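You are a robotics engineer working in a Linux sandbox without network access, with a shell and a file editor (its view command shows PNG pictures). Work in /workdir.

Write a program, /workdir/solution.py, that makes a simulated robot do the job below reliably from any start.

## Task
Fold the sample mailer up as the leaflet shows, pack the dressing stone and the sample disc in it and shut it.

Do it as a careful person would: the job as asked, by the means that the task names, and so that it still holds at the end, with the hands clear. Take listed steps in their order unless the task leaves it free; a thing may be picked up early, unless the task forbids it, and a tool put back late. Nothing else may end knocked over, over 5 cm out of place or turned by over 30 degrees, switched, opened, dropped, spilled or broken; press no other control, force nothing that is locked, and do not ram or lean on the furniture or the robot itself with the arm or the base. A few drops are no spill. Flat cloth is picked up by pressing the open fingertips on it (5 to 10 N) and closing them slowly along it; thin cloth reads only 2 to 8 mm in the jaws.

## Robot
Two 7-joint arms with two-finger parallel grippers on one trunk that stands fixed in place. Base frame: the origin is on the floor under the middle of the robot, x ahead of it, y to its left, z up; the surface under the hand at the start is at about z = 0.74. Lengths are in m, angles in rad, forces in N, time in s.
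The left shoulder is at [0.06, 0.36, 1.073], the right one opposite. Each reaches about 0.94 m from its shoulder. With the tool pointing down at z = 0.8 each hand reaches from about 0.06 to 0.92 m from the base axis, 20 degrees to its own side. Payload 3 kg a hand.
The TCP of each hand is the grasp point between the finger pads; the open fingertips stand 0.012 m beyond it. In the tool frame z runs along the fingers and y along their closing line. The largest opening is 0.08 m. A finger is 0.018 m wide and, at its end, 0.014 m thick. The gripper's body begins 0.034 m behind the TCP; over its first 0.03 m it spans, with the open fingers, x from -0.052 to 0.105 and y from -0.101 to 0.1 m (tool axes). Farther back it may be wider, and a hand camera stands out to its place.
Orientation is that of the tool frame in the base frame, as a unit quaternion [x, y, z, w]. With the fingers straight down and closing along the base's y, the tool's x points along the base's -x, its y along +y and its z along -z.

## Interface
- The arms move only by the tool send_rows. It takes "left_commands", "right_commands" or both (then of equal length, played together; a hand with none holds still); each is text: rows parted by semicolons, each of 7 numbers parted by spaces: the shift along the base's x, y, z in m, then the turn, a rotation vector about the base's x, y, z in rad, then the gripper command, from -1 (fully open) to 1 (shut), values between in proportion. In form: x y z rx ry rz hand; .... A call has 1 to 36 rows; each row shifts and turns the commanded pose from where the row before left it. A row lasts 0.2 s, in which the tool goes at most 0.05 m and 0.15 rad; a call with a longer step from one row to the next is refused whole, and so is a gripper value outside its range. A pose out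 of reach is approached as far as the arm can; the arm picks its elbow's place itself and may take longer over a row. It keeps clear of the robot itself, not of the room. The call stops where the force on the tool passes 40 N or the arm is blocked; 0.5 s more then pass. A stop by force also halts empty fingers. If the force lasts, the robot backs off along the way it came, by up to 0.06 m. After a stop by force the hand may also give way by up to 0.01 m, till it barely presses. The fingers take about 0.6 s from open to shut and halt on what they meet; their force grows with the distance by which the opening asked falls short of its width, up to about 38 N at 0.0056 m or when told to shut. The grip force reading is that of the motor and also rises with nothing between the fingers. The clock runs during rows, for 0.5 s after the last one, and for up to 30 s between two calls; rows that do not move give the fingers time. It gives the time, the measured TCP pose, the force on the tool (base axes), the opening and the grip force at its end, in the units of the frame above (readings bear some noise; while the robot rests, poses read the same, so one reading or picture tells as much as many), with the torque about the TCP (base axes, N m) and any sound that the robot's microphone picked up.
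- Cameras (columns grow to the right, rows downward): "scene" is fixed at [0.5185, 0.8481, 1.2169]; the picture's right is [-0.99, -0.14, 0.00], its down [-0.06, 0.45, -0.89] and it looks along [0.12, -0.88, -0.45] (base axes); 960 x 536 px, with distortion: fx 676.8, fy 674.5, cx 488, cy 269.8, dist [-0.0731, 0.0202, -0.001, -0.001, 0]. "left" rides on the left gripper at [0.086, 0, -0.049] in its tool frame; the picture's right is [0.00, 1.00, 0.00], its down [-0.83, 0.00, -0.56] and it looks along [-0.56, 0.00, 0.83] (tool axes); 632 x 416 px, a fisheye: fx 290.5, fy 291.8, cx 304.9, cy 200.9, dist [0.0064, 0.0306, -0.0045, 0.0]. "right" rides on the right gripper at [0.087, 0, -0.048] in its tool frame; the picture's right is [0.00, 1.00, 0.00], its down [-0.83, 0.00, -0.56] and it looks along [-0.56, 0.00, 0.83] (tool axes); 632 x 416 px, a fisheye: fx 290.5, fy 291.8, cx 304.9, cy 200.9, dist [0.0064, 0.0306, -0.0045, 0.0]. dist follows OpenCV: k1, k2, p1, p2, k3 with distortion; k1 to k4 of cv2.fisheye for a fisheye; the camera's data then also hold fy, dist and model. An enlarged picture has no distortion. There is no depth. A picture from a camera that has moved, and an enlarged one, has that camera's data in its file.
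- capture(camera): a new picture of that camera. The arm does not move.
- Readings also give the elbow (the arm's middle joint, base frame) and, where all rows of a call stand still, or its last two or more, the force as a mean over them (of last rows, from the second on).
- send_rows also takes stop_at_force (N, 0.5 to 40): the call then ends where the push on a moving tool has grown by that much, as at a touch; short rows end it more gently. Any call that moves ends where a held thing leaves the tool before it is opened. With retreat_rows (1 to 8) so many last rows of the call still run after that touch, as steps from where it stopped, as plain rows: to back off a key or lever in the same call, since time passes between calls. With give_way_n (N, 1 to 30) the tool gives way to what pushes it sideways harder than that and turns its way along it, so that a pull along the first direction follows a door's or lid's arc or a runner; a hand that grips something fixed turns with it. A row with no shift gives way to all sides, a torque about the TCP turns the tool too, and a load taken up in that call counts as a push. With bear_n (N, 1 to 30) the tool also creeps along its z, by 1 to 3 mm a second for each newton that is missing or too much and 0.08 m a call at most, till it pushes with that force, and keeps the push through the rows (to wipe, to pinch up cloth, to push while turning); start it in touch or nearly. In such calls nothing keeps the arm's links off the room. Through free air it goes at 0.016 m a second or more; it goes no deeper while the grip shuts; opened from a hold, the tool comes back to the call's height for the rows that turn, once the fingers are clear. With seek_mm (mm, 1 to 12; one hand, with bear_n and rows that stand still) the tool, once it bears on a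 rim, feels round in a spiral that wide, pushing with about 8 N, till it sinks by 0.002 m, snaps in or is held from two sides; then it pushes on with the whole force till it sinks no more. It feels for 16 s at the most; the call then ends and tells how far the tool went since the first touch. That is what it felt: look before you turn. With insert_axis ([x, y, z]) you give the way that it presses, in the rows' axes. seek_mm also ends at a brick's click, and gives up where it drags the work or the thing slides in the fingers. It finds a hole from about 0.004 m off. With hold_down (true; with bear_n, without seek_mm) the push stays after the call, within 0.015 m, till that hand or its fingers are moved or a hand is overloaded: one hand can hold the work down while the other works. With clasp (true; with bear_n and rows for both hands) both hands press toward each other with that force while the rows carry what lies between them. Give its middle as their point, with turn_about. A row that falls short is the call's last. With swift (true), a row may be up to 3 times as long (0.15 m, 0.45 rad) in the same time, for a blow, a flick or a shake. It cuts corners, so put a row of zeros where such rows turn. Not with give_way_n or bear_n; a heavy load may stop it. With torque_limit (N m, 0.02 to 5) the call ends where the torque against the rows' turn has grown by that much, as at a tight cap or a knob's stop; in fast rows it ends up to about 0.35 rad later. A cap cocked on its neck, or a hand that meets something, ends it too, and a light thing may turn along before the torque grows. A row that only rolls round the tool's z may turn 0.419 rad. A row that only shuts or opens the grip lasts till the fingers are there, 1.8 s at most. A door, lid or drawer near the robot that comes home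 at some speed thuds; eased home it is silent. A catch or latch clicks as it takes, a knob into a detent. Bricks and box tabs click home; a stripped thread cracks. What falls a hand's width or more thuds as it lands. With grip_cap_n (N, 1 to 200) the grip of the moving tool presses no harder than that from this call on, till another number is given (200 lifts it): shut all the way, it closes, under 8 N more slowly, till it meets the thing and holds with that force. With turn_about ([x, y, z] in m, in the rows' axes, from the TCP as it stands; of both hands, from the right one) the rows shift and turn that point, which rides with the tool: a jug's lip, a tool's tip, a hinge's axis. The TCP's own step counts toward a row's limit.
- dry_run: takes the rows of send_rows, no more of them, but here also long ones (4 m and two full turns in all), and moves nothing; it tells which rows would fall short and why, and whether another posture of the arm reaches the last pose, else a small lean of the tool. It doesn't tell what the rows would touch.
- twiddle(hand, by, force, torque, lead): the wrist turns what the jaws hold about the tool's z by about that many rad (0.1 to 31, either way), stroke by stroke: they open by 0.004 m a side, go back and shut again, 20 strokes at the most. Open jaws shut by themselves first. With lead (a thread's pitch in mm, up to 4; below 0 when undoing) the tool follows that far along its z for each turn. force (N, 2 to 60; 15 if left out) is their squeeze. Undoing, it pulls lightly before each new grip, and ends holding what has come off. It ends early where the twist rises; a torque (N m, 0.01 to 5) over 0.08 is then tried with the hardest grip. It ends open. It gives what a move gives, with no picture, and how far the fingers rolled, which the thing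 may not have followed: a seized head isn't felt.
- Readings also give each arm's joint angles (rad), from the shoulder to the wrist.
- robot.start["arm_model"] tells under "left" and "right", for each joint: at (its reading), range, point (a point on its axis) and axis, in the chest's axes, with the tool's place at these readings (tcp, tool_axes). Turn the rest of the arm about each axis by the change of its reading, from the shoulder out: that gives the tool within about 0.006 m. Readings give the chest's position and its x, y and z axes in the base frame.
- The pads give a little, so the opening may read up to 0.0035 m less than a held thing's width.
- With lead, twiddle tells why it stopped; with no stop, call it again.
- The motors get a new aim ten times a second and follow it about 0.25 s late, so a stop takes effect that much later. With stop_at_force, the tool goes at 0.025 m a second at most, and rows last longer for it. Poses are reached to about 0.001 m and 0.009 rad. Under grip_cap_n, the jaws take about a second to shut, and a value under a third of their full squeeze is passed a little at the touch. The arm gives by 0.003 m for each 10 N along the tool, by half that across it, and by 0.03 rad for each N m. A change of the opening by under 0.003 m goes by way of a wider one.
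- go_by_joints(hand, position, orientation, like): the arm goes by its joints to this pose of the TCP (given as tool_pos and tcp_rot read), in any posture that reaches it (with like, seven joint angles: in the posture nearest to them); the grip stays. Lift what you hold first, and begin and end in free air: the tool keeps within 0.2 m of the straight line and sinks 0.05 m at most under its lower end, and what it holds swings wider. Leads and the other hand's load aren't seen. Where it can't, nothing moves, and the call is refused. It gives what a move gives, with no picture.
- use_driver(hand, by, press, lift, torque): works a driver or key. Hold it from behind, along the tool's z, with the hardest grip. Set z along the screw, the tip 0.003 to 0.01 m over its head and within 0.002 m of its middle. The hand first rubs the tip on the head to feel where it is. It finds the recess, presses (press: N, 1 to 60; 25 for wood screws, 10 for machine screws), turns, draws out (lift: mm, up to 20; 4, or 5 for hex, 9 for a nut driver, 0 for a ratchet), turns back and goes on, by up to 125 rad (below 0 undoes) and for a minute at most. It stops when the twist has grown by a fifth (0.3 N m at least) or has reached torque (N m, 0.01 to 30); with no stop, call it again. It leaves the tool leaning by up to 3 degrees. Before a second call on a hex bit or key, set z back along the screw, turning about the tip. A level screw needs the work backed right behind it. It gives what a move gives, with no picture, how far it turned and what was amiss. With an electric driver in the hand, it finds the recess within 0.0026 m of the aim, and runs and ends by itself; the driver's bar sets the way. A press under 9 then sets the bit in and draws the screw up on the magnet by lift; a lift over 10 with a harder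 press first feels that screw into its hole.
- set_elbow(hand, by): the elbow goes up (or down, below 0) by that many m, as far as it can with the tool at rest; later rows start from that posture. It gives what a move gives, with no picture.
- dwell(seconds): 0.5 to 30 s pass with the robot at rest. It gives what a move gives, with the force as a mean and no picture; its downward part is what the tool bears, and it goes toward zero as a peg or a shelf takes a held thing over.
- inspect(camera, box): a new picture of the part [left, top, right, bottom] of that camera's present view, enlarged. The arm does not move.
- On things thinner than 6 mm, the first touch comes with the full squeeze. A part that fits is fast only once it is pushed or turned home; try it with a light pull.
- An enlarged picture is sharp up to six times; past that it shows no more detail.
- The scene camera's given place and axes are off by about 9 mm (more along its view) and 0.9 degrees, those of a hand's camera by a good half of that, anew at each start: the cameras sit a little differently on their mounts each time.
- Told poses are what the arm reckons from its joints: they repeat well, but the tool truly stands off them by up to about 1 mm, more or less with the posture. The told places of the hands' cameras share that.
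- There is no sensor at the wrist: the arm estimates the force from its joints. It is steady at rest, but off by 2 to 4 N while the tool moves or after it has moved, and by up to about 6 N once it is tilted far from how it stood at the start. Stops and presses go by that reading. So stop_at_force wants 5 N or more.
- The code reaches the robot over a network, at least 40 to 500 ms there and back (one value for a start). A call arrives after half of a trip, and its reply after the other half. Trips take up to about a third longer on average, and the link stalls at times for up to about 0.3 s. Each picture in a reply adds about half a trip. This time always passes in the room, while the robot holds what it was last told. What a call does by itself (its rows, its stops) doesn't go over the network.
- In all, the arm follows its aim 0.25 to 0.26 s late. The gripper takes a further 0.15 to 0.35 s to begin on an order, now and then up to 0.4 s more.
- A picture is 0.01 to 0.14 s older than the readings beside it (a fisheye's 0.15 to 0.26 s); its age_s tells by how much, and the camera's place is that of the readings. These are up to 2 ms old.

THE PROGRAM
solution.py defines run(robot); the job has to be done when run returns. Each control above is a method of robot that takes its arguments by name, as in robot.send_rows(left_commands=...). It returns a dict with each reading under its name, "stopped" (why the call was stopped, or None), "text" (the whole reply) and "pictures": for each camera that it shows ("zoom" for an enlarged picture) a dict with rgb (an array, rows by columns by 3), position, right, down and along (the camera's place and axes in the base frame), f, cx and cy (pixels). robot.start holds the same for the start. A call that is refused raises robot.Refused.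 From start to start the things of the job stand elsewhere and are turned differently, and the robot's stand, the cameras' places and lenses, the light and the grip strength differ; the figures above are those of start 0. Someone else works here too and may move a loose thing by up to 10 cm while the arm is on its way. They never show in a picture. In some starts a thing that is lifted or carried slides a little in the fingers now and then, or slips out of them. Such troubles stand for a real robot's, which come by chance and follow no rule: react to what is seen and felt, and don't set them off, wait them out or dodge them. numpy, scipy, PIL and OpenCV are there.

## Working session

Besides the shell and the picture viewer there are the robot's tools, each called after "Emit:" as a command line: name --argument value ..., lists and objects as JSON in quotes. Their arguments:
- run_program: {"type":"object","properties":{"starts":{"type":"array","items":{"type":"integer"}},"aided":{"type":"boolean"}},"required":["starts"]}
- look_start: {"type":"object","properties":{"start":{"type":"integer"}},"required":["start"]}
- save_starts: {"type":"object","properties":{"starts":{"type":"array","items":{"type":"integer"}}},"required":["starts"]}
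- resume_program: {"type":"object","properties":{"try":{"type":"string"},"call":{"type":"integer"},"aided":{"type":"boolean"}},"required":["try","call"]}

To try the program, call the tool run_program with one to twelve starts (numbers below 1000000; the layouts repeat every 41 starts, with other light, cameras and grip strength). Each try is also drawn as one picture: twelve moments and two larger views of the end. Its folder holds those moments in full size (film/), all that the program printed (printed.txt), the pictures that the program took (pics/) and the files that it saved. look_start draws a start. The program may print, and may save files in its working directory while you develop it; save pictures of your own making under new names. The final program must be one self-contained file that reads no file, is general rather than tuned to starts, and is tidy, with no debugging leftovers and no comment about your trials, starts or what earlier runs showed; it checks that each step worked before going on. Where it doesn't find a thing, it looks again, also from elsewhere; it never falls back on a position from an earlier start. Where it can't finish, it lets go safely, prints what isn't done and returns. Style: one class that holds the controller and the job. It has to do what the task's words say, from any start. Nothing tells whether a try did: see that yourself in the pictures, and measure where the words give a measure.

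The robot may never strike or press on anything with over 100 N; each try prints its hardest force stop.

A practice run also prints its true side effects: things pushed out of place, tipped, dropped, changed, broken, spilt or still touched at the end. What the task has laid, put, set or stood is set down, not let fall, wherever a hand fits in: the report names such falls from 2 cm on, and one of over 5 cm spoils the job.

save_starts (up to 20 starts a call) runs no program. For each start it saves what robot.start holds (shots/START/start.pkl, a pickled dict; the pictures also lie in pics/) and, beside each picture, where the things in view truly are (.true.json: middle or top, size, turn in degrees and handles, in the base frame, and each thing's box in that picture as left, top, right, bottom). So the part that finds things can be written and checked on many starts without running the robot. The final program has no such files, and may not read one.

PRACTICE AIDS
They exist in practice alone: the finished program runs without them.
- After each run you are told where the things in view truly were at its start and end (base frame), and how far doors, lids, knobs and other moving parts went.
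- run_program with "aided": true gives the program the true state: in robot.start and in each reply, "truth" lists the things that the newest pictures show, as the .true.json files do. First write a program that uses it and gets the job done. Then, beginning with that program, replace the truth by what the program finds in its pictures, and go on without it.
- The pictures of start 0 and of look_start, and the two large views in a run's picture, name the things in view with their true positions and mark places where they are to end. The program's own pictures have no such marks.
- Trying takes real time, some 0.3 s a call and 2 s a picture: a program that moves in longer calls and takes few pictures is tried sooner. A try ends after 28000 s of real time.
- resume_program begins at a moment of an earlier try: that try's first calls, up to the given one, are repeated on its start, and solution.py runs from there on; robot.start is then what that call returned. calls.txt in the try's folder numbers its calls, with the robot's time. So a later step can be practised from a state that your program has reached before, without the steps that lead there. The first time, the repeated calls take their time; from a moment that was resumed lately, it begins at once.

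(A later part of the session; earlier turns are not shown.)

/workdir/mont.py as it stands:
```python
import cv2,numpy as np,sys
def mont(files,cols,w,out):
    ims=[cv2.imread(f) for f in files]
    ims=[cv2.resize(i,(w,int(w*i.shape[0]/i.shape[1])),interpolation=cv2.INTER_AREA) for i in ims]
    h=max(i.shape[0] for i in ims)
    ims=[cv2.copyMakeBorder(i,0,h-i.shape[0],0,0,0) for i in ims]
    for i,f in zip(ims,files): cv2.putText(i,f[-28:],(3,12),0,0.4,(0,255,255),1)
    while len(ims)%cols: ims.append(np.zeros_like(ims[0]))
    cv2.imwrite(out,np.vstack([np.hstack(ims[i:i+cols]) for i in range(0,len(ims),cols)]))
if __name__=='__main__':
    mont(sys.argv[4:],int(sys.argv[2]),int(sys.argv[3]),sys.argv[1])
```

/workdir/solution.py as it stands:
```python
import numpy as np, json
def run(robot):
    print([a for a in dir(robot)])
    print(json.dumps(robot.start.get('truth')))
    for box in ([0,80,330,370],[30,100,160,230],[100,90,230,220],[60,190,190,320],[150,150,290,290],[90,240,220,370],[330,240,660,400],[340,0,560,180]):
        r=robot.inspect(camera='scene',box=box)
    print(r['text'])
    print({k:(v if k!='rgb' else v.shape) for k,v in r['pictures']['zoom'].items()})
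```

Emit:
run_program --starts '[19]' --aided true

```text
start 19: the program ran to its end; ended at 4 s after 8 calls; force stops 0; side effects: none; picture: runs/004_start19/film.png
truly, at the start (base frame, m): sample mailer middle [0.556, -0.22, 0.741], turned -47.0 degrees; dressing stone middle [0.439, -0.415, 0.748], turned -147.0 degrees; sample mailer inside top [0.558, -0.217, 0.743], turned -47.0 degrees; sample disc middle [0.483, 0.14, 0.748], turned 67.0 degrees; sample mailer left lid wing middle [0.608, -0.029, 0.741], turned to 0.0 degrees (shut 90.0, open 0.0); sample mailer left back ear middle [0.539, -0.08, 0.741], turned to 0.0 degrees (shut 90.0, open 0.0); sample mailer left inner wall middle [0.426, -0.08, 0.741], turned to 0.0 degrees (shut 90.0, open 0.0); sample mailer left wall top middle [0.448, -0.104, 0.741], turned to 0.0 degrees (shut 90.0, open 0.0); sample mailer left outer wall middle [0.471, -0.129, 0.741], turned to -0.0 degrees (shut 90.0, open 0.0); sample mailer lid middle [0.678, -0.106, 0.741], turned to -0.0 degrees (shut 90.0, open 0.0); sample mailer back wall middle [0.618, -0.162, 0.741], turned to -0.0 degrees (shut 90.0, open 0.0); sample mailer tuck flap middle [0.736, -0.052, 0.741], turned to -0.0 degrees (shut 90.0, open 0.0); sample mailer front wall middle [0.494, -0.277, 0.741], turned to 0.0 degrees (shut 90.0, open 0.0); sample mailer left front ear middle [0.417, -0.193, 0.741], turned to -0.0 degrees (shut 90.0, open 0.0); sample mailer right front ear middle [0.572, -0.36, 0.741], turned to -0.0 degrees (shut 90.0, open 0.0); sample mailer right lid wing middle [0.75, -0.182, 0.741], turned to 0.0 degrees (shut 90.0, open 0.0)
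truly, at the end (base frame, m): sample mailer middle [0.556, -0.22, 0.741], turned -47.0 degrees; dressing stone middle [0.439, -0.415, 0.748], turned -147.0 degrees; sample mailer inside top [0.558, -0.217, 0.743], turned -47.0 degrees; sample disc middle [0.483, 0.14, 0.748], turned 67.0 degrees; sample mailer left lid wing middle [0.608, -0.029, 0.741], turned to 0.0 degrees (shut 90.0, open 0.0); sample mailer left back ear middle [0.539, -0.08, 0.741], turned to 0.0 degrees (shut 90.0, open 0.0); sample mailer left inner wall middle [0.426, -0.08, 0.741], turned to 0.0 degrees (shut 90.0, open 0.0); sample mailer left wall top middle [0.448, -0.104, 0.741], turned to 0.0 degrees (shut 90.0, open 0.0); sample mailer left outer wall middle [0.471, -0.129, 0.741], turned to -0.0 degrees (shut 90.0, open 0.0); sample mailer lid middle [0.678, -0.106, 0.741], turned to -0.0 degrees (shut 90.0, open 0.0); sample mailer back wall middle [0.618, -0.162, 0.741], turned to -0.0 degrees (shut 90.0, open 0.0); sample mailer tuck flap middle [0.736, -0.052, 0.741], turned to -0.0 degrees (shut 90.0, open 0.0); sample mailer front wall middle [0.494, -0.277, 0.741], turned to 0.0 degrees (shut 90.0, open 0.0); sample mailer left front ear middle [0.417, -0.193, 0.741], turned to -0.0 degrees (shut 90.0, open 0.0); sample mailer right front ear middle [0.572, -0.36, 0.741], turned to -0.0 degrees (shut 90.0, open 0.0); sample mailer right lid wing middle [0.75, -0.182, 0.741], turned to 0.0 degrees (shut 90.0, open 0.0)
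truly, parts that move: sample mailer left lid wing turns from 90 (shut) to 0 (open) degrees: 0 at the start, 0 to 0 on the way, 0 at the end; sample mailer left back ear turns from 90 (shut) to 0 (open) degrees: 0 at the start, 0 to 0 on the way, 0 at the end; sample mailer left inner wall turns from 90 (shut) to 0 (open) degrees: 0 at the start, 0 to 0 on the way, 0 at the end; sample mailer left wall top turns from 90 (shut) to 0 (open) degrees: 0 at the start, 0 to 0 on the way, 0 at the end; sample mailer left outer wall turns from 90 (shut) to 0 (open) degrees: -0 at the start, -0 to -0 on the way, -0 at the end; sample mailer lid turns from 90 (shut) to 0 (open) degrees: -0 at the start, -0 to -0 on the way, -0 at the end; sample mailer back wall turns from 90 (shut) to 0 (open) degrees: -0 at the start, -0 to -0 on the way, -0 at the end; sample mailer tuck flap turns from 90 (shut) to 0 (open) degrees: -0 at the start, -0 to -0 on the way, -0 at the end
 "turns", "axis": [0.73, 0.68, 0.0], "pivot": [0.557, -0.096, 0.741], "now": 0.0, "shut_open": [90.0, 0.0]}, {"name": "sample mailer left inner wall", "centre": [0.426, -0.08, 0.741], "handles": [[0.41, -0.063, 0.741]], "moves": "turns", "axis": [0.73, 0.68, 0.0], "pivot": [0.446, -0.102, 0.741], "now": 0.0, "shut_open": [90.0, 0.0]}, {"name": "sample mailer left wall top", "centre": [0.448, -0.104, 0.741], "moves": "turns", "axis": [0.73, 0.68, 0.0], "pivot": [0.451, -0.107, 0.741], "now": 0.0, "shut_open": [90.0, 0.0]}, {"name": "sample mailer left outer wall", "centre": [0.471, -0.129, 0.741], "moves": "turns", "axis": [0.73, 0.68, 0.0], "pivot": [0.492, -0.151, 0.741], "now": -0.0, "shut_open": [90.0, 0.0]}, {"name": "sample mailer lid", "centre": [0.678, -0.106, 0.741], "moves": "turns", "axis": [0.68, -0.73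, 0.0], "pivot": [0.64, -0.142, 0.741], "now": -0.0, "shut_open": [90.0, 0.0]}, {"name": "sample mailer back wall", "centre": [0.618, -0.162, 0.741], "moves": "turns", "axis": [0.68, -0.73, 0.0], "pivot": [0.595, -0.183, 0.741], "now": -0.0, "shut_open": [90.0, 0.0]}, {"name": "sample mailer tuck flap", "centre": [0.736, -0.052, 0.741], "handles": [[0.75, -0.039, 0.741]], "moves": "turns", "axis": [0.68, -0.73, 0.0], "pivot": [0.717, -0.07, 0.741], "now": -0.0, "shut_open": [90.0, 0.0]}, {"name": "sample mailer front wall", "centre": [0.494, -0.277, 0.741], "moves": "turns", "axis": [-0.68, 0.73, 0.0], "pivot": [0.516, -0.256, 0.741], "now": 0.0, "shut_open": [90.0, 0.0]}, {"name": "sample mailer left front ear", "centre": [0.417, -0.193, 0.741], "handles": [[0.408, -0.177, 0.741]], "moves": "turns", "axis": [0.73, 0.68, 0.0], "pivot": [0.432, -0.212, 0.741], "now": -0.0, "shut_open": [90.0, 0.0]}, {"name": "sample mailer right front ear", "centre": [0.572, -0.36, 0.741], "handles": [[0.587, -0.37, 0.741]], "moves": "turns", "axis": [-0.73, -0.68, 0.0], "pivot": [0.554, -0.344, 0.741], "now": -0.0, "shut_open": [90.0, 0.0]}, {"name": "sample mailer right lid wing", "centre": [0.75, -0.182, 0.741], "handles": [[0.772, -0.191, 0.741]], "moves": "turns", "axis": [-0.73, -0.68, 0.0], "pivot": [0.733, -0.167, 0.741], "now": 0.0, "shut_open": [90.0, 0.0]}]
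2.92 times; it has an f, cx and cy of its own
{'position': array([0.3071, 0.6913, 1.2023]), 'right': array([-0.9527, -0.304 ,  0.    ]), 'down': array([-0.1199,  0.3757, -0.9189]), 'along': array([ 0.2794, -0.8754, -0.3944]), 'f': 1959.6, 'cx': 592.2, 'cy': 801.1, 'age_s': 0.054, 'rgb': (538, 960, 3)}
```

```bash
cd /workdir; ls -R runs/004_start19; head -c 600 runs/004_start19/printed.txt; cat runs/004_start19/calls.txt
```

```text
runs/004_start19:
calls.txt
film
film.png
pics
printed.txt
solution.py

runs/004_start19/film:
00_0s.png
01_0s.png
02_0s.png
03_0s.png
04_0s.png
05_0s.png
06_4s.png
07_4s.png
08_4s.png
09_4s.png
10_4s.png
11_4s.png

runs/004_start19/pics:
000_left.json
000_left.png
000_right.json
000_right.png
000_scene.json
000_scene.png
001_zoom.json
001_zoom.png
002_zoom.json
002_zoom.png
003_zoom.json
003_zoom.png
004_zoom.json
004_zoom.png
005_zoom.json
005_zoom.png
006_zoom.json
006_zoom.png
007_zoom.json
007_zoom.png
008_zoom.json
008_zoom.png
['Refused', '__class__', '__delattr__', '__dict__', '__dir__', '__doc__', '__eq__', '__firstlineno__', '__format__', '__ge__', '__getattr__', '__getattribute__', '__getstate__', '__gt__', '__hash__', '__init__', '__init_subclass__', '__le__', '__lt__', '__module__', '__ne__', '__new__', '__reduce__', '__reduce_ex__', '__repr__', '__setattr__', '__sizeof__', '__static_attributes__', '__str__', '__subclasshook__', '__weakref__', '_answer', '_n', 'start']
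[{"name": "sample mailer", "centre": [0.556, -0.22, 0.741], "size": [0.186, 0.108, 0.003], "yaw": -47.0, "tilt": 0, "foot_top_z": [0.74, 0.743]1 0.2 s inspect
2 0.6 s inspect
3 1.1 s inspect
4 1.5 s inspect
5 2.0 s inspect
6 2.4 s inspect
7 2.9 s inspect
8 3.3 s inspect
```

View /workdir/runs/004_start19/film.png

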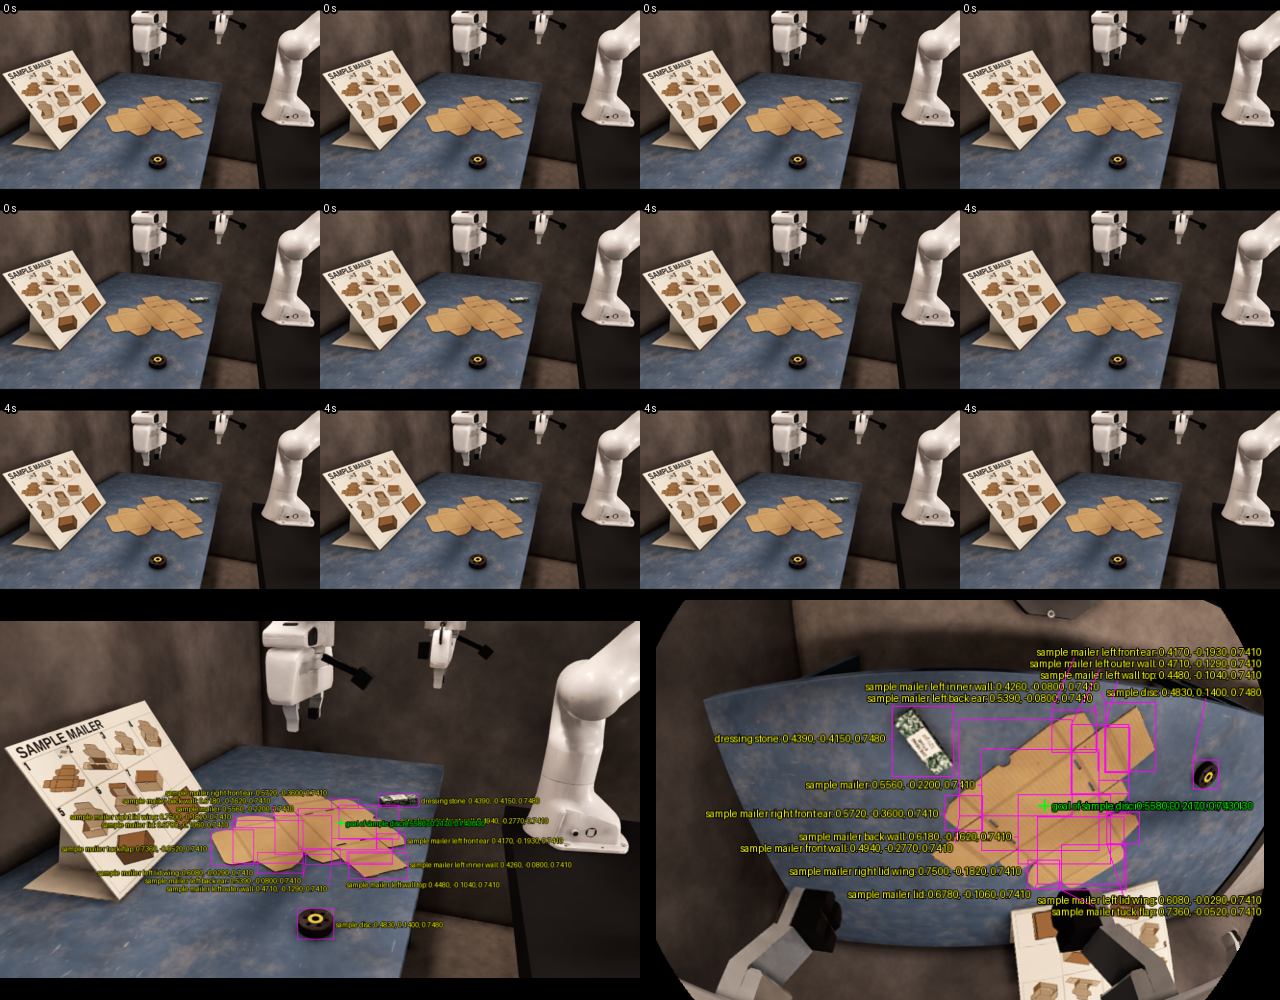

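```bash
cd /workdir; python3 mont.py m.jpg 3 660 runs/004_start19/pics/00[1-6]_zoom.png; python3 -c "
import cv2
print(cv2.imread('runs/004_start19/film/00_0s.png').shape,cv2.imread('runs/004_start19/pics/002_zoom.png').shape)"
```

```text
(400, 640, 3) (538, 960, 3)
```

View /workdir/m.jpg

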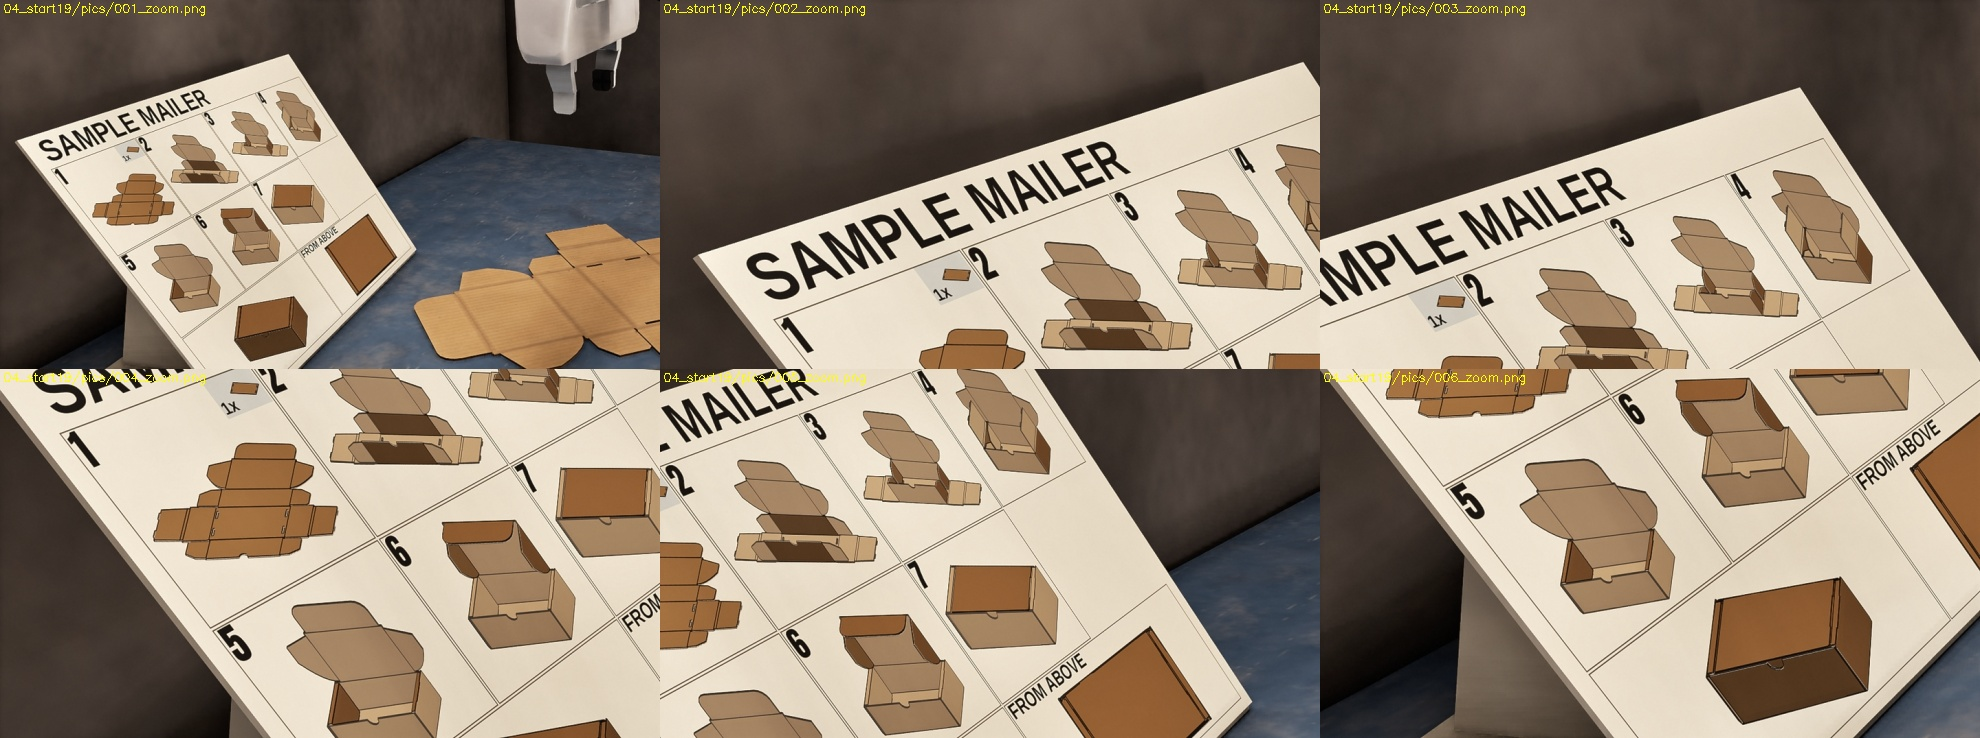

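View /workdir/runs/004_start19/pics/007_zoom.png

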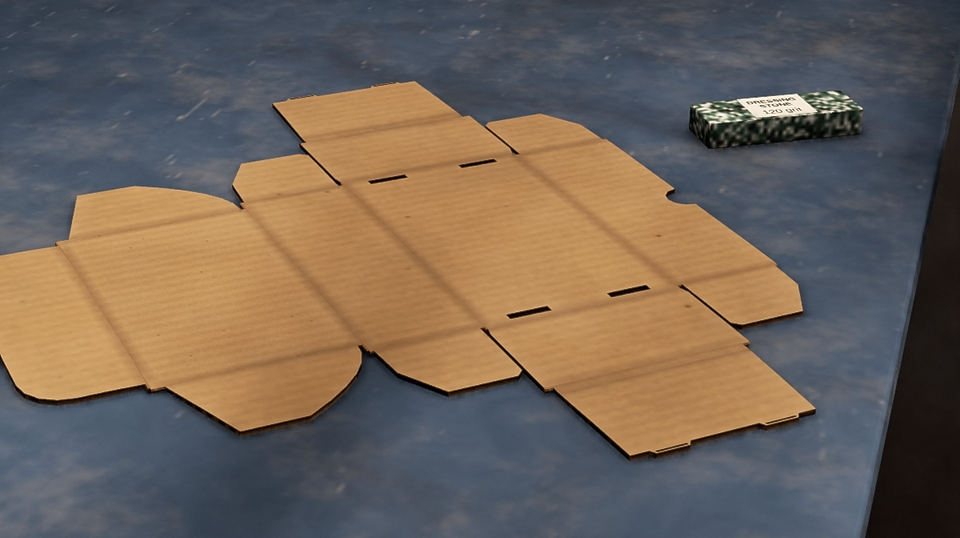

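View /workdir/runs/004_start19/pics/008_zoom.png

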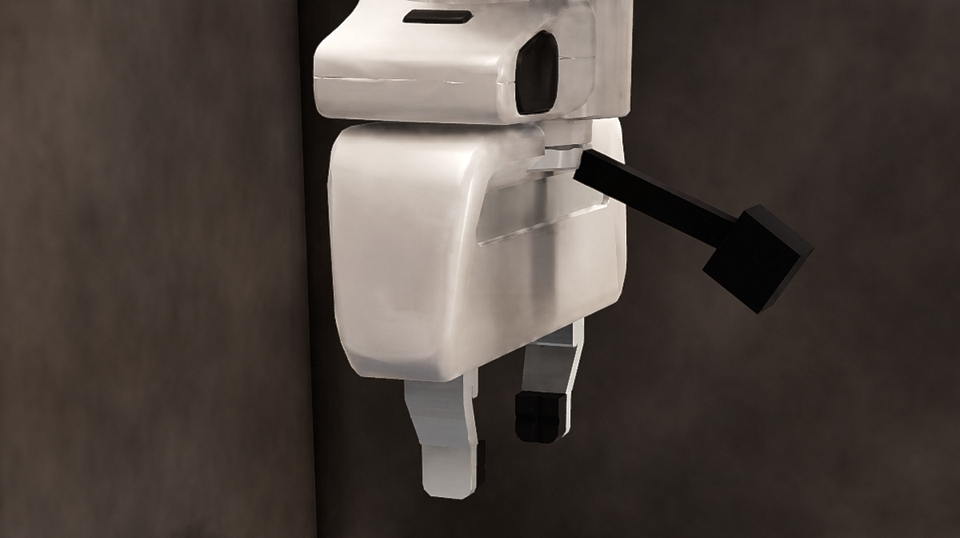

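```bash
cd /workdir; pip list 2>/dev/null | head -40; which gcc g++ cc; cat > geo.py <<'E'
import json,glob,numpy as np,collections
acc=collections.defaultdict(list)
poses={}
for s in range(41):
    T={}
    for f in glob.glob(f'shots/{s}/pics/*.true.json'):
        for t in json.load(open(f))['things']: T[t['name']]=t
    m=T['sample mailer']; c=np.array(m['centre'][:2]); a=np.radians(m['yaw'])
    if 'sample mailer tuck flap' in T:
        d=np.array(T['sample mailer tuck flap']['centre'][:2])-c; a=np.arctan2(d[1],d[0])-np.pi/2
    R=np.array([[np.cos(a),np.sin(a)],[-np.sin(a),np.cos(a)]])
    for n,t in T.items():
        if 'pivot' in t:
            acc[n].append(np.r_[R@(np.array(t['pivot'][:2])-c),R@(np.array(t['centre'][:2])-c),R@np.array(t['axis'][:2])/1000])
for n in sorted(acc): print(n,len(acc[n]),np.round(1000*np.mean(acc[n],0),2))
E
python3 geo.py; python3 mont.py m.jpg 3 632 $(for i in 5 8 12 20 24 39; do echo shots/$i/pics/000_right.png; done)
```

```text
sample mailer back wall 35 [ 6.000e-02  5.394e+01  1.800e-01  8.482e+01  1.000e+00 -0.000e+00]
sample mailer front wall 24 [ -0.11 -54.06  -0.12 -84.2   -1.     0.  ]
sample mailer left back ear 30 [ -89.87   85.38 -113.64   83.15    0.      1.  ]
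sample mailer left front ear 28 [ -90.09  -85.15 -113.79  -82.93    0.      1.  ]
sample mailer left inner wall 27 [-1.6112e+02  7.0000e-02 -1.9116e+02  3.0000e-01  0.0000e+00  1.0000e+00]
sample mailer left lid wing 27 [ -81.84  165.77 -104.24  167.92    0.      1.  ]
sample mailer left outer wall 34 [-9.337e+01  5.000e-02 -1.240e+02  1.400e-01  0.000e+00  1.000e+00]
sample mailer left wall top 29 [-1.5431e+02  1.4000e-01 -1.5780e+02  7.0000e-02  0.0000e+00  1.0000e+00]
sample mailer lid 29 [ 9.0000e-02  1.1498e+02  1.3000e-01  1.6745e+02  1.0000e+00 -0.0000e+00]
sample mailer right back ear 32 [ 89.92  85.15 113.85  82.95  -0.    -1.  ]
sample mailer right front ear 34 [ 89.81 -85.42 113.68 -83.33  -0.    -1.  ]
sample mailer right inner wall 33 [161.09  -0.23 191.14  -0.29  -0.    -1.  ]
sample mailer right lid wing 30 [ 82.18 165.67 104.63 167.61  -0.    -1.  ]
sample mailer right outer wall 35 [ 93.27  -0.14 124.06  -0.19  -0.    -1.  ]
sample mailer right wall top 33 [154.4   -0.19 157.86  -0.2   -0.    -1.  ]
sample mailer tuck flap 24 [9.0000e-02 2.1959e+02 0.0000e+00 2.4666e+02 1.0000e+00 0.0000e+00]which: no gcc in (/usr/local/sbin:/usr/local/bin:/usr/sbin:/usr/bin:/sbin:/bin)
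which: no g++ in (/usr/local/sbin:/usr/local/bin:/usr/sbin:/usr/bin:/sbin:/bin)
which: no cc in (/usr/local/sbin:/usr/local/bin:/usr/sbin:/usr/bin:/sbin:/bin)
```

View /workdir/m.jpg

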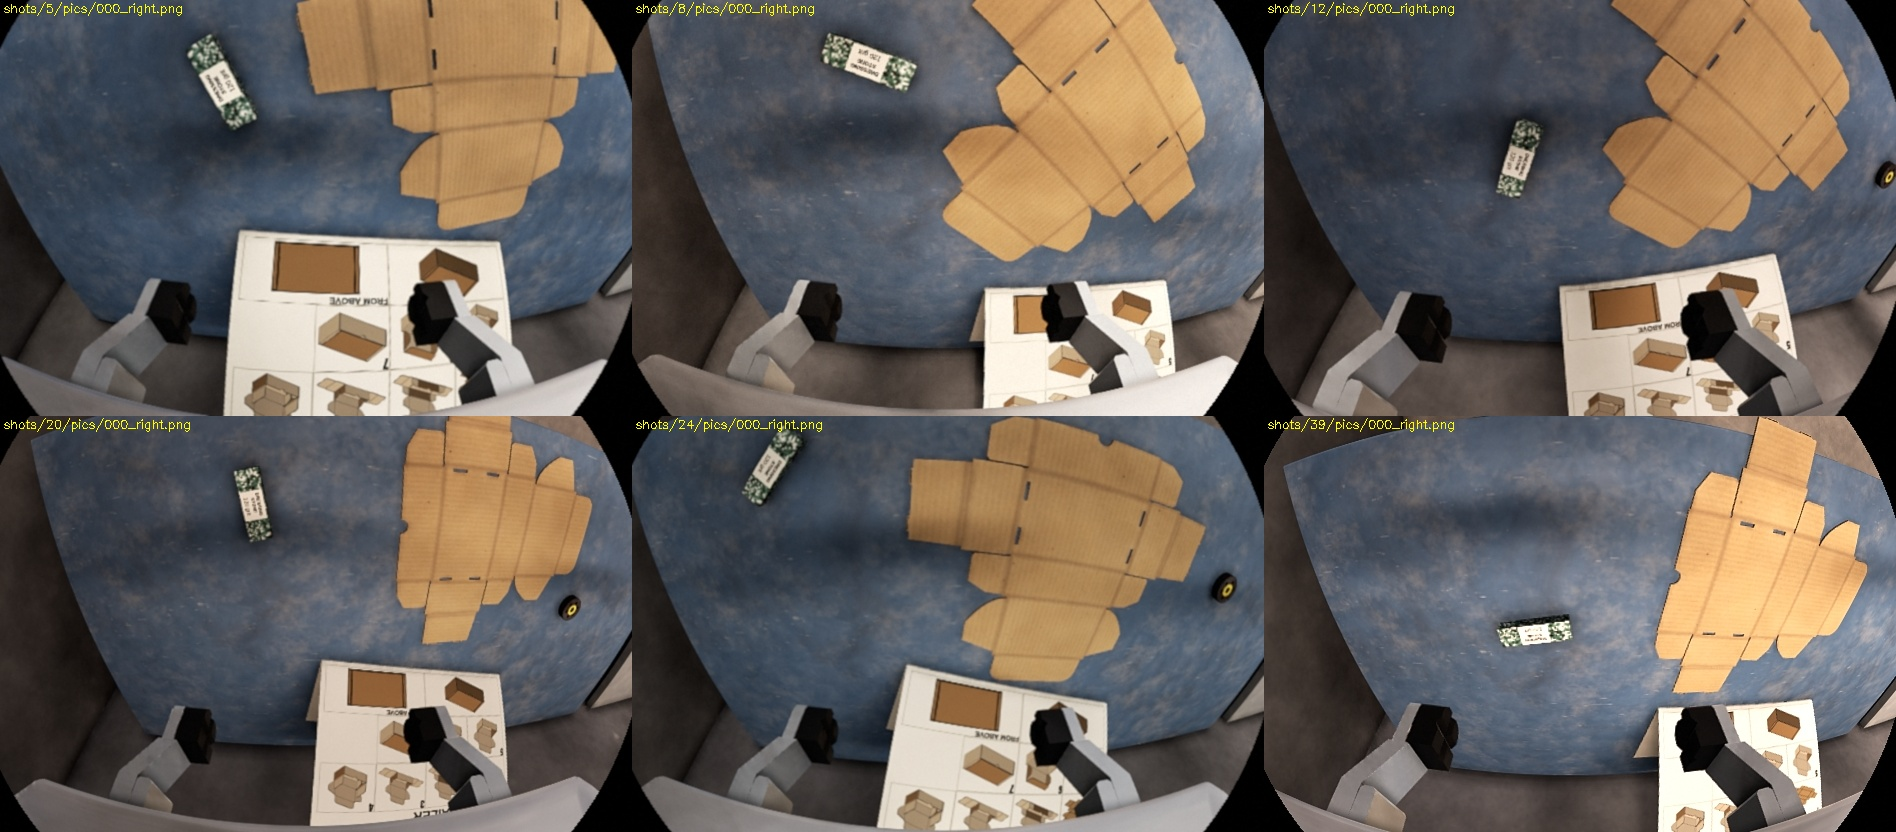

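```bash
mkdir -p /workdir/dev; cd /workdir; cat > dev/lib.py <<'E'
import numpy as np, cv2, json, time, pickle
from scipy.spatial.transform import Rotation as Rot, Slerp
np.set_printoptions(precision=4,suppress=True,linewidth=200)
D=np.pi/180
def A(*a): return np.array(a,float)
def unit(v): v=np.asarray(v,float); return v/np.linalg.norm(v)
def rot(axis,deg): return Rot.from_rotvec(unit(axis)*deg*D).as_matrix()
X,Y,Z=np.eye(3)
DOWN=np.diag([-1.,1,-1])
def project(cam,P):
    P=np.asarray(P,float)-np.asarray(cam['position'])
    x=P@np.asarray(cam['right']);y=P@np.asarray(cam['down']);z=P@np.asarray(cam['along'])
    k=cam.get('dist')
    if cam.get('model')=='fisheye':
        r=np.hypot(x,y)+1e-12; t=np.arctan2(r,z); t2=t*t
        s=t*(1+t2*(k[0]+t2*(k[1]+t2*(k[2]+t2*k[3]))))/r; a,b=x*s,y*s
    else:
        z=np.maximum(z,1e-6); a,b=x/z,y/z
        if k is not None:
            r2=a*a+b*b; s=1+r2*(k[0]+r2*(k[1]+r2*k[4]))
            a,b=a*s+2*k[2]*a*b+k[3]*(r2+2*a*a),b*s+k[2]*(r2+2*b*b)+2*k[3]*a*b
    return np.stack([cam['f']*a+cam['cx'],cam.get('fy',cam['f'])*b+cam['cy']],-1)
class Bot:
    def __init__(s,robot):
        s.robot=robot; s.r=robot.start; s.T={}; s.note(s.r)
        s.p={};s.R={};s.g={}
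        for h in('left','right'):
            s.sync(h); s.g[h]=float(np.clip(1-s.r[h+'_width']/0.04,-1,1))
    def note(s,r):
        if 'left_tool_pos' in r: s.r=r
        s.fresh={t['name'].replace('sample mailer ','').replace('sample ',''):t for t in r.get('truth') or []}
        s.T.update(s.fresh); return r
    def pos(s,h): return np.array(s.r[h+'_tool_pos'],float)
    def ori(s,h): return Rot.from_quat(s.r[h+'_tcp_rot']).as_matrix()
    def sync(s,h): s.p[h]=s.pos(h); s.R[h]=s.ori(h)
    def line(s,h,p=None,R=None,g=None,v=0.04,w=0.14,n=None):
        p0,R0=s.p[h],s.R[h]
        p=p0 if p is None else np.asarray(p,float); R=R0 if R is None else R; g=s.g[h] if g is None else g
        rv=Rot.from_matrix(R@R0.T).as_rotvec()
        n=n or max(1,int(np.ceil(max(np.linalg.norm(p-p0)/v,np.linalg.norm(rv)/w))))
        return [(p0+(p-p0)*i/n,Rot.from_rotvec(rv*i/n).as_matrix()@R0,g) for i in range(1,n+1)]
    def play(s,paths,**kw):
        n=max(len(v) for v in paths.values())
        for i0 in range(0,n,36):
            arg={}
            for h,path in paths.items():
                rows=[]
                for i in range(i0,min(n,i0+36)):
                    p,R,g=path[min(i,len(path)-1)]
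                    rows.append(' '.join('%.6f'%x for x in (*(p-s.p[h]),*Rot.from_matrix(R@s.R[h].T).as_rotvec(),g)))
                    s.p[h],s.R[h],s.g[h]=p,R,g
                arg[h+'_commands']='; '.join(rows)
            r=s.note(s.robot.send_rows(**arg,**kw))
            if r['stopped']:
                print('STOPPED',r['stopped'])
                for h in paths: s.sync(h)
                return r
        return r
    def go(s,h,p=None,R=None,g=None,v=0.04,w=0.14,n=None,**kw):
        return s.play({h:s.line(h,p,R,g,v,w,n)},**kw)
    def cap(s,c): return s.note(s.robot.capture(camera=c))['pictures'][c]
    def zoom(s,P,rad=0.15,c='scene'):
        cam=s.robot.start['pictures'].get('scene') if s.robot.start.get('pictures') else None
        if cam is None:
            if not hasattr(s,'scam'): s.scam=s.cap('scene')
            cam=s.scam
        u=project(cam,P); k=cam['f']*rad/np.linalg.norm(np.asarray(P)-cam['position'])
        H,W=cam['rgb'].shape[:2]
        box=[int(max(0,u[0]-k)),int(max(0,u[1]-k*.56)),int(min(W,u[0]+k)),int(min(H,u[1]+k*.56))]
        return s.note(s.robot.inspect(camera='scene',box=box))['pictures']['zoom']
E
cat > dev/e1.py <<'E'
def run(robot):
    b=Bot(robot)
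    r=b.play({'right':b.line('right',A(0.56,-0.016,1.05),rot(Y,34)@DOWN),'left':b.line('left',A(0.5,0.5,1.1))})
    print(r['text'],r.keys(),r['pictures'].keys(), len(r.get('truth',[])))
    b.cap('right')
    for box in([100,20,520,400],[130,40,320,220],[300,40,490,220],[130,200,320,380],[300,200,490,380],[110,260,230,400]):
        robot.inspect(camera='right',box=box)
    cam=robot.start['pictures']['scene']; print({k:v for k,v in cam.items() if k!='rgb'})
    P=cam['position']+cam['along']*0.45
    print(P)
    R=np.stack([cam['along'],cam['right'],cam['down']],1)
    print(np.linalg.det(R))
    b.go('left',P,R); print(b.r['text']); b.zoom(P,0.15); b.zoom(P-0.015*R[:,2],0.07)
    pickle.dump((b.pos('left'),b.ori('left')),open('pose1.pkl','wb'))
    b.go('left',g=1); b.zoom(P-0.015*R[:,2],0.06)
    b.go('left',P,R@rot(Z,90)); print(b.r['text']);b.zoom(P-0.08*R[:,2],0.25); b.zoom(P-0.015*R[:,2],0.06)
    pickle.dump((b.pos('left'),b.ori('left')),open('pose2.pkl','wb'))
E
cat dev/lib.py dev/e1.py > solution.py
```

```text
(no output)
```

Emit:
run_program --starts '[24]' --aided true

```text
start 24: the program ran to its end; ended at 19 s after 16 calls; force stops 0; side effects: none; picture: runs/005_start24/film.png
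truly, at the start (base frame, m): sample mailer middle [0.516, -0.016, 0.741], turned -95.0 degrees; dressing stone middle [0.44, -0.402, 0.748], turned -46.0 degrees; sample mailer inside top [0.52, -0.016, 0.743], turned -95.0 degrees; sample disc middle [0.586, 0.316, 0.748], turned -138.0 degrees; sample mailer right inner wall middle [0.498, -0.206, 0.741], turned to 0.0 degrees (shut 90.0, open 0.0); sample mailer right wall top middle [0.501, -0.173, 0.741], turned to 0.0 degrees (shut 90.0, open 0.0); sample mailer right outer wall middle [0.504, -0.14, 0.741], turned to -0.0 degrees (shut 90.0, open 0.0); sample mailer right back ear middle [0.588, -0.137, 0.741], turned to 0.0 degrees (shut 90.0, open 0.0); sample mailer right front ear middle [0.422, -0.122, 0.741], turned to -0.0 degrees (shut 90.0, open 0.0); sample mailer left inner wall middle [0.533, 0.174, 0.741], turned to 0.0 degrees (shut 90.0, open 0.0); sample mailer right lid wing middle [0.673, -0.135, 0.741], turned to 0.0 degrees (shut 90.0, open 0.0); sample mailer left wall top middle [0.53, 0.141, 0.741], turned to 0.0 degrees (shut 90.0, open 0.0); sample mailer left outer wall middle [0.527, 0.107, 0.741], turned to -0.0 degrees (shut 90.0, open 0.0); sample mailer back wall middle [0.6, -0.024, 0.741], turned to -0.0 degrees (shut 90.0, open 0.0); sample mailer left back ear middle [0.609, 0.089, 0.741], turned to 0.0 degrees (shut 90.0, open 0.0); sample mailer front wall middle [0.432, -0.008, 0.741], turned to 0.0 degrees (shut 90.0, open 0.0)
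truly, at the end (base frame, m): sample mailer middle [0.516, -0.016, 0.741], turned -95.0 degrees; dressing stone middle [0.44, -0.402, 0.748], turned -46.0 degrees; sample mailer inside top [0.52, -0.016, 0.743], turned -95.0 degrees; sample disc middle [0.586, 0.316, 0.748], turned -138.0 degrees; sample mailer back wall middle [0.6, -0.024, 0.741], turned to -0.0 degrees (shut 90.0, open 0.0); sample mailer left back ear middle [0.609, 0.089, 0.741], turned to 0.0 degrees (shut 90.0, open 0.0); sample mailer lid middle [0.682, -0.031, 0.741], turned to -0.0 degrees (shut 90.0, open 0.0); sample mailer right back ear middle [0.588, -0.137, 0.741], turned to 0.0 degrees (shut 90.0, open 0.0); sample mailer left outer wall middle [0.527, 0.107, 0.741], turned to -0.0 degrees (shut 90.0, open 0.0); sample mailer front wall middle [0.432, -0.008, 0.741], turned to 0.0 degrees (shut 90.0, open 0.0); sample mailer right outer wall middle [0.504, -0.14, 0.741], turned to -0.0 degrees (shut 90.0, open 0.0); sample mailer left lid wing middle [0.692, 0.072, 0.741], turned to 0.0 degrees (shut 90.0, open 0.0); sample mailer left wall top middle [0.53, 0.141, 0.741], turned to 0.0 degrees (shut 90.0, open 0.0); sample mailer right lid wing middle [0.673, -0.135, 0.741], turned to 0.0 degrees (shut 90.0, open 0.0); sample mailer left front ear middle [0.443, 0.105, 0.741], turned to -0.0 degrees (shut 90.0, open 0.0); sample mailer right wall top middle [0.501, -0.173, 0.741], turned to 0.0 degrees (shut 90.0, open 0.0)
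truly, parts that move: sample mailer right inner wall turns from 90 (shut) to 0 (open) degrees: 0 at the start, 0 to 0 on the way, 0 at the end; sample mailer right wall top turns from 90 (shut) to 0 (open) degrees: 0 at the start, 0 to 0 on the way, 0 at the end; sample mailer right outer wall turns from 90 (shut) to 0 (open) degrees: -0 at the start, -0 to -0 on the way, -0 at the end; sample mailer right back ear turns from 90 (shut) to 0 (open) degrees: 0 at the start, 0 to 0 on the way, 0 at the end; sample mailer right front ear turns from 90 (shut) to 0 (open) degrees: -0 at the start, -0 to -0 on the way, -0 at the end; sample mailer left inner wall turns from 90 (shut) to 0 (open) degrees: 0 at the start, 0 to 0 on the way, 0 at the end; sample mailer right lid wing turns from 90 (shut) to 0 (open) degrees: 0 at the start, 0 to 0 on the way, 0 at the end; sample mailer left wall top turns from 90 (shut) to 0 (open) degrees: 0 at the start, 0 to 0 on the way, 0 at the end
st axes: [[1.0, 0.0, 0.0], [0.0, 1.0, 0.0], [0.0, 0.0, 1.0]] dict_keys(['stopped', 'text', 't', 'left_tool_pos', 'left_tcp_rot', 'left_ft_force', 'left_ft_torque', 'left_width', 'left_grasp_force', 'left_joint angles', 'left_elbow', 'right_tool_pos', 'right_tcp_rot', 'right_ft_force', 'right_ft_torque', 'right_width', 'right_grasp_force', 'right_joint angles', 'right_elbow', "left joints allow a turn about the tool's z of", "right joints allow a turn about the tool's z of", 'chest position', 'chest axes', 'truth', 'pictures']) dict_keys([]) 16
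{'position': array([0.2259, 0.7724, 1.1948]), 'right': array([-0.9386, -0.345 ,  0.    ]), 'down': array([-0.14  ,  0.3808, -0.914 ]), 'along': array([ 0.3153, -0.8579, -0.4057]), 'f': 649.5, 'cx': 488.0, 'cy': 269.8, 'fy': 647.2, 'dist': array([-0.0731,  0.0202, -0.001 , -0.001 ,  0.    ]), 'model': 'radial', 'age_s': 0.037}
[0.3678 0.3863 1.0122]
0.9999992937760002
t: 11.1
left_tool_pos: [0.3686, 0.3873, 1.0116]
left_tcp_rot: [0.802, -0.56, -0.17, -0.119]
left_ft_force: [-1.8, -3.8, -2.0]
left_ft_torque: [0.31, -0.27, -0.17]
left_width: 0.0799
left_grasp_force: 0.0
left_joint angles: [-0.45, -0.674, 0.565, 2.793, -0.059, 1.087, 1.939]
left_elbow: [-0.0492, 0.258, 1.363]
right_tool_pos: [0.5599, -0.0158, 1.0502]
right_tcp_rot: [0.001, 0.956, 0.0, -0.293]
right_ft_force: [1.6, 1.0, -0.4]
right_ft_torque: [-0.15, 0.31, 0.14]
right_width: 0.0799
right_grasp_force: 0.1
right_joint angles: [0.349, 0.567, 0.213, 1.309, 0.192, 1.787, 0.553]
right_elbow: [0.278, -0.2622, 1.2959]
left joints allow a turn about the tool's z of: [6.283, -1.047]
chest position: [0.0001, 0.0002, 1.0729]
chest axes: [[1.0, 0.0, 0.0], [0.0, 1.0, 0.0], [0.0, 0.0, 1.0]]
t: 18.1
left_tool_pos: [0.3688, 0.3873, 1.0115]
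left_tcp_rot: [-0.168, 0.964, 0.203, -0.037]
left_ft_force: [-1.4, -2.6, -1.9]
left_ft_torque: [0.19, -0.11, 0.03]
left_width: 0.0
left_grasp_force: 26.5
left_joint angles: [-0.133, -0.592, 0.243, 2.786, -0.272, 1.119, 0.545]
left_elbow: [-0.0459, 0.326, 1.3801]
right_tool_pos: [0.5599, -0.0157, 1.0501]
right_tcp_rot: [0.001, 0.956, 0.0, -0.293]
right_ft_force: [0.4, 1.6, -1.5]
right_ft_torque: [-0.17, 0.27, -0.19]
right_width: 0.0799
right_grasp_force: 0.0
right_joint angles: [0.349, 0.567, 0.213, 1.309, 0.192, 1.787, 0.553]
right_elbow: [0.278, -0.2622, 1.2959]
left joints allow a turn about the tool's z of: [5.061, -2.618]
chest position: [0.0002, 0.0002, 1.0729]
chest axes: [[1.0, 0.0, -0.0001], [0.0, 1.0, 0.0], [0.0001, 0.0, 1.0]]
```

```bash
cd /workdir; ls runs/005_start24 runs/005_start24/pics; python3 mont.py m.jpg 3 660 runs/005_start24/pics/00[1-7]_*.png
```

```text
runs/005_start24:
calls.txt
film
film.png
pics
pose1.pkl
pose2.pkl
printed.txt
solution.py

runs/005_start24/pics:
000_left.json
000_left.png
000_right.json
000_right.png
000_scene.json
000_scene.png
002_right.json
002_right.png
003_zoom.json
003_zoom.png
004_zoom.json
004_zoom.png
005_zoom.json
005_zoom.png
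006_zoom.json
006_zoom.png
008_zoom.json
008_zoom.png
009_zoom.json
009_zoom.png
012_zoom.json
012_zoom.png
013_zoom.json
013_zoom.png
015_zoom.json
015_zoom.png
018_zoom.json
018_zoom.png
019_zoom.json
019_zoom.png
```

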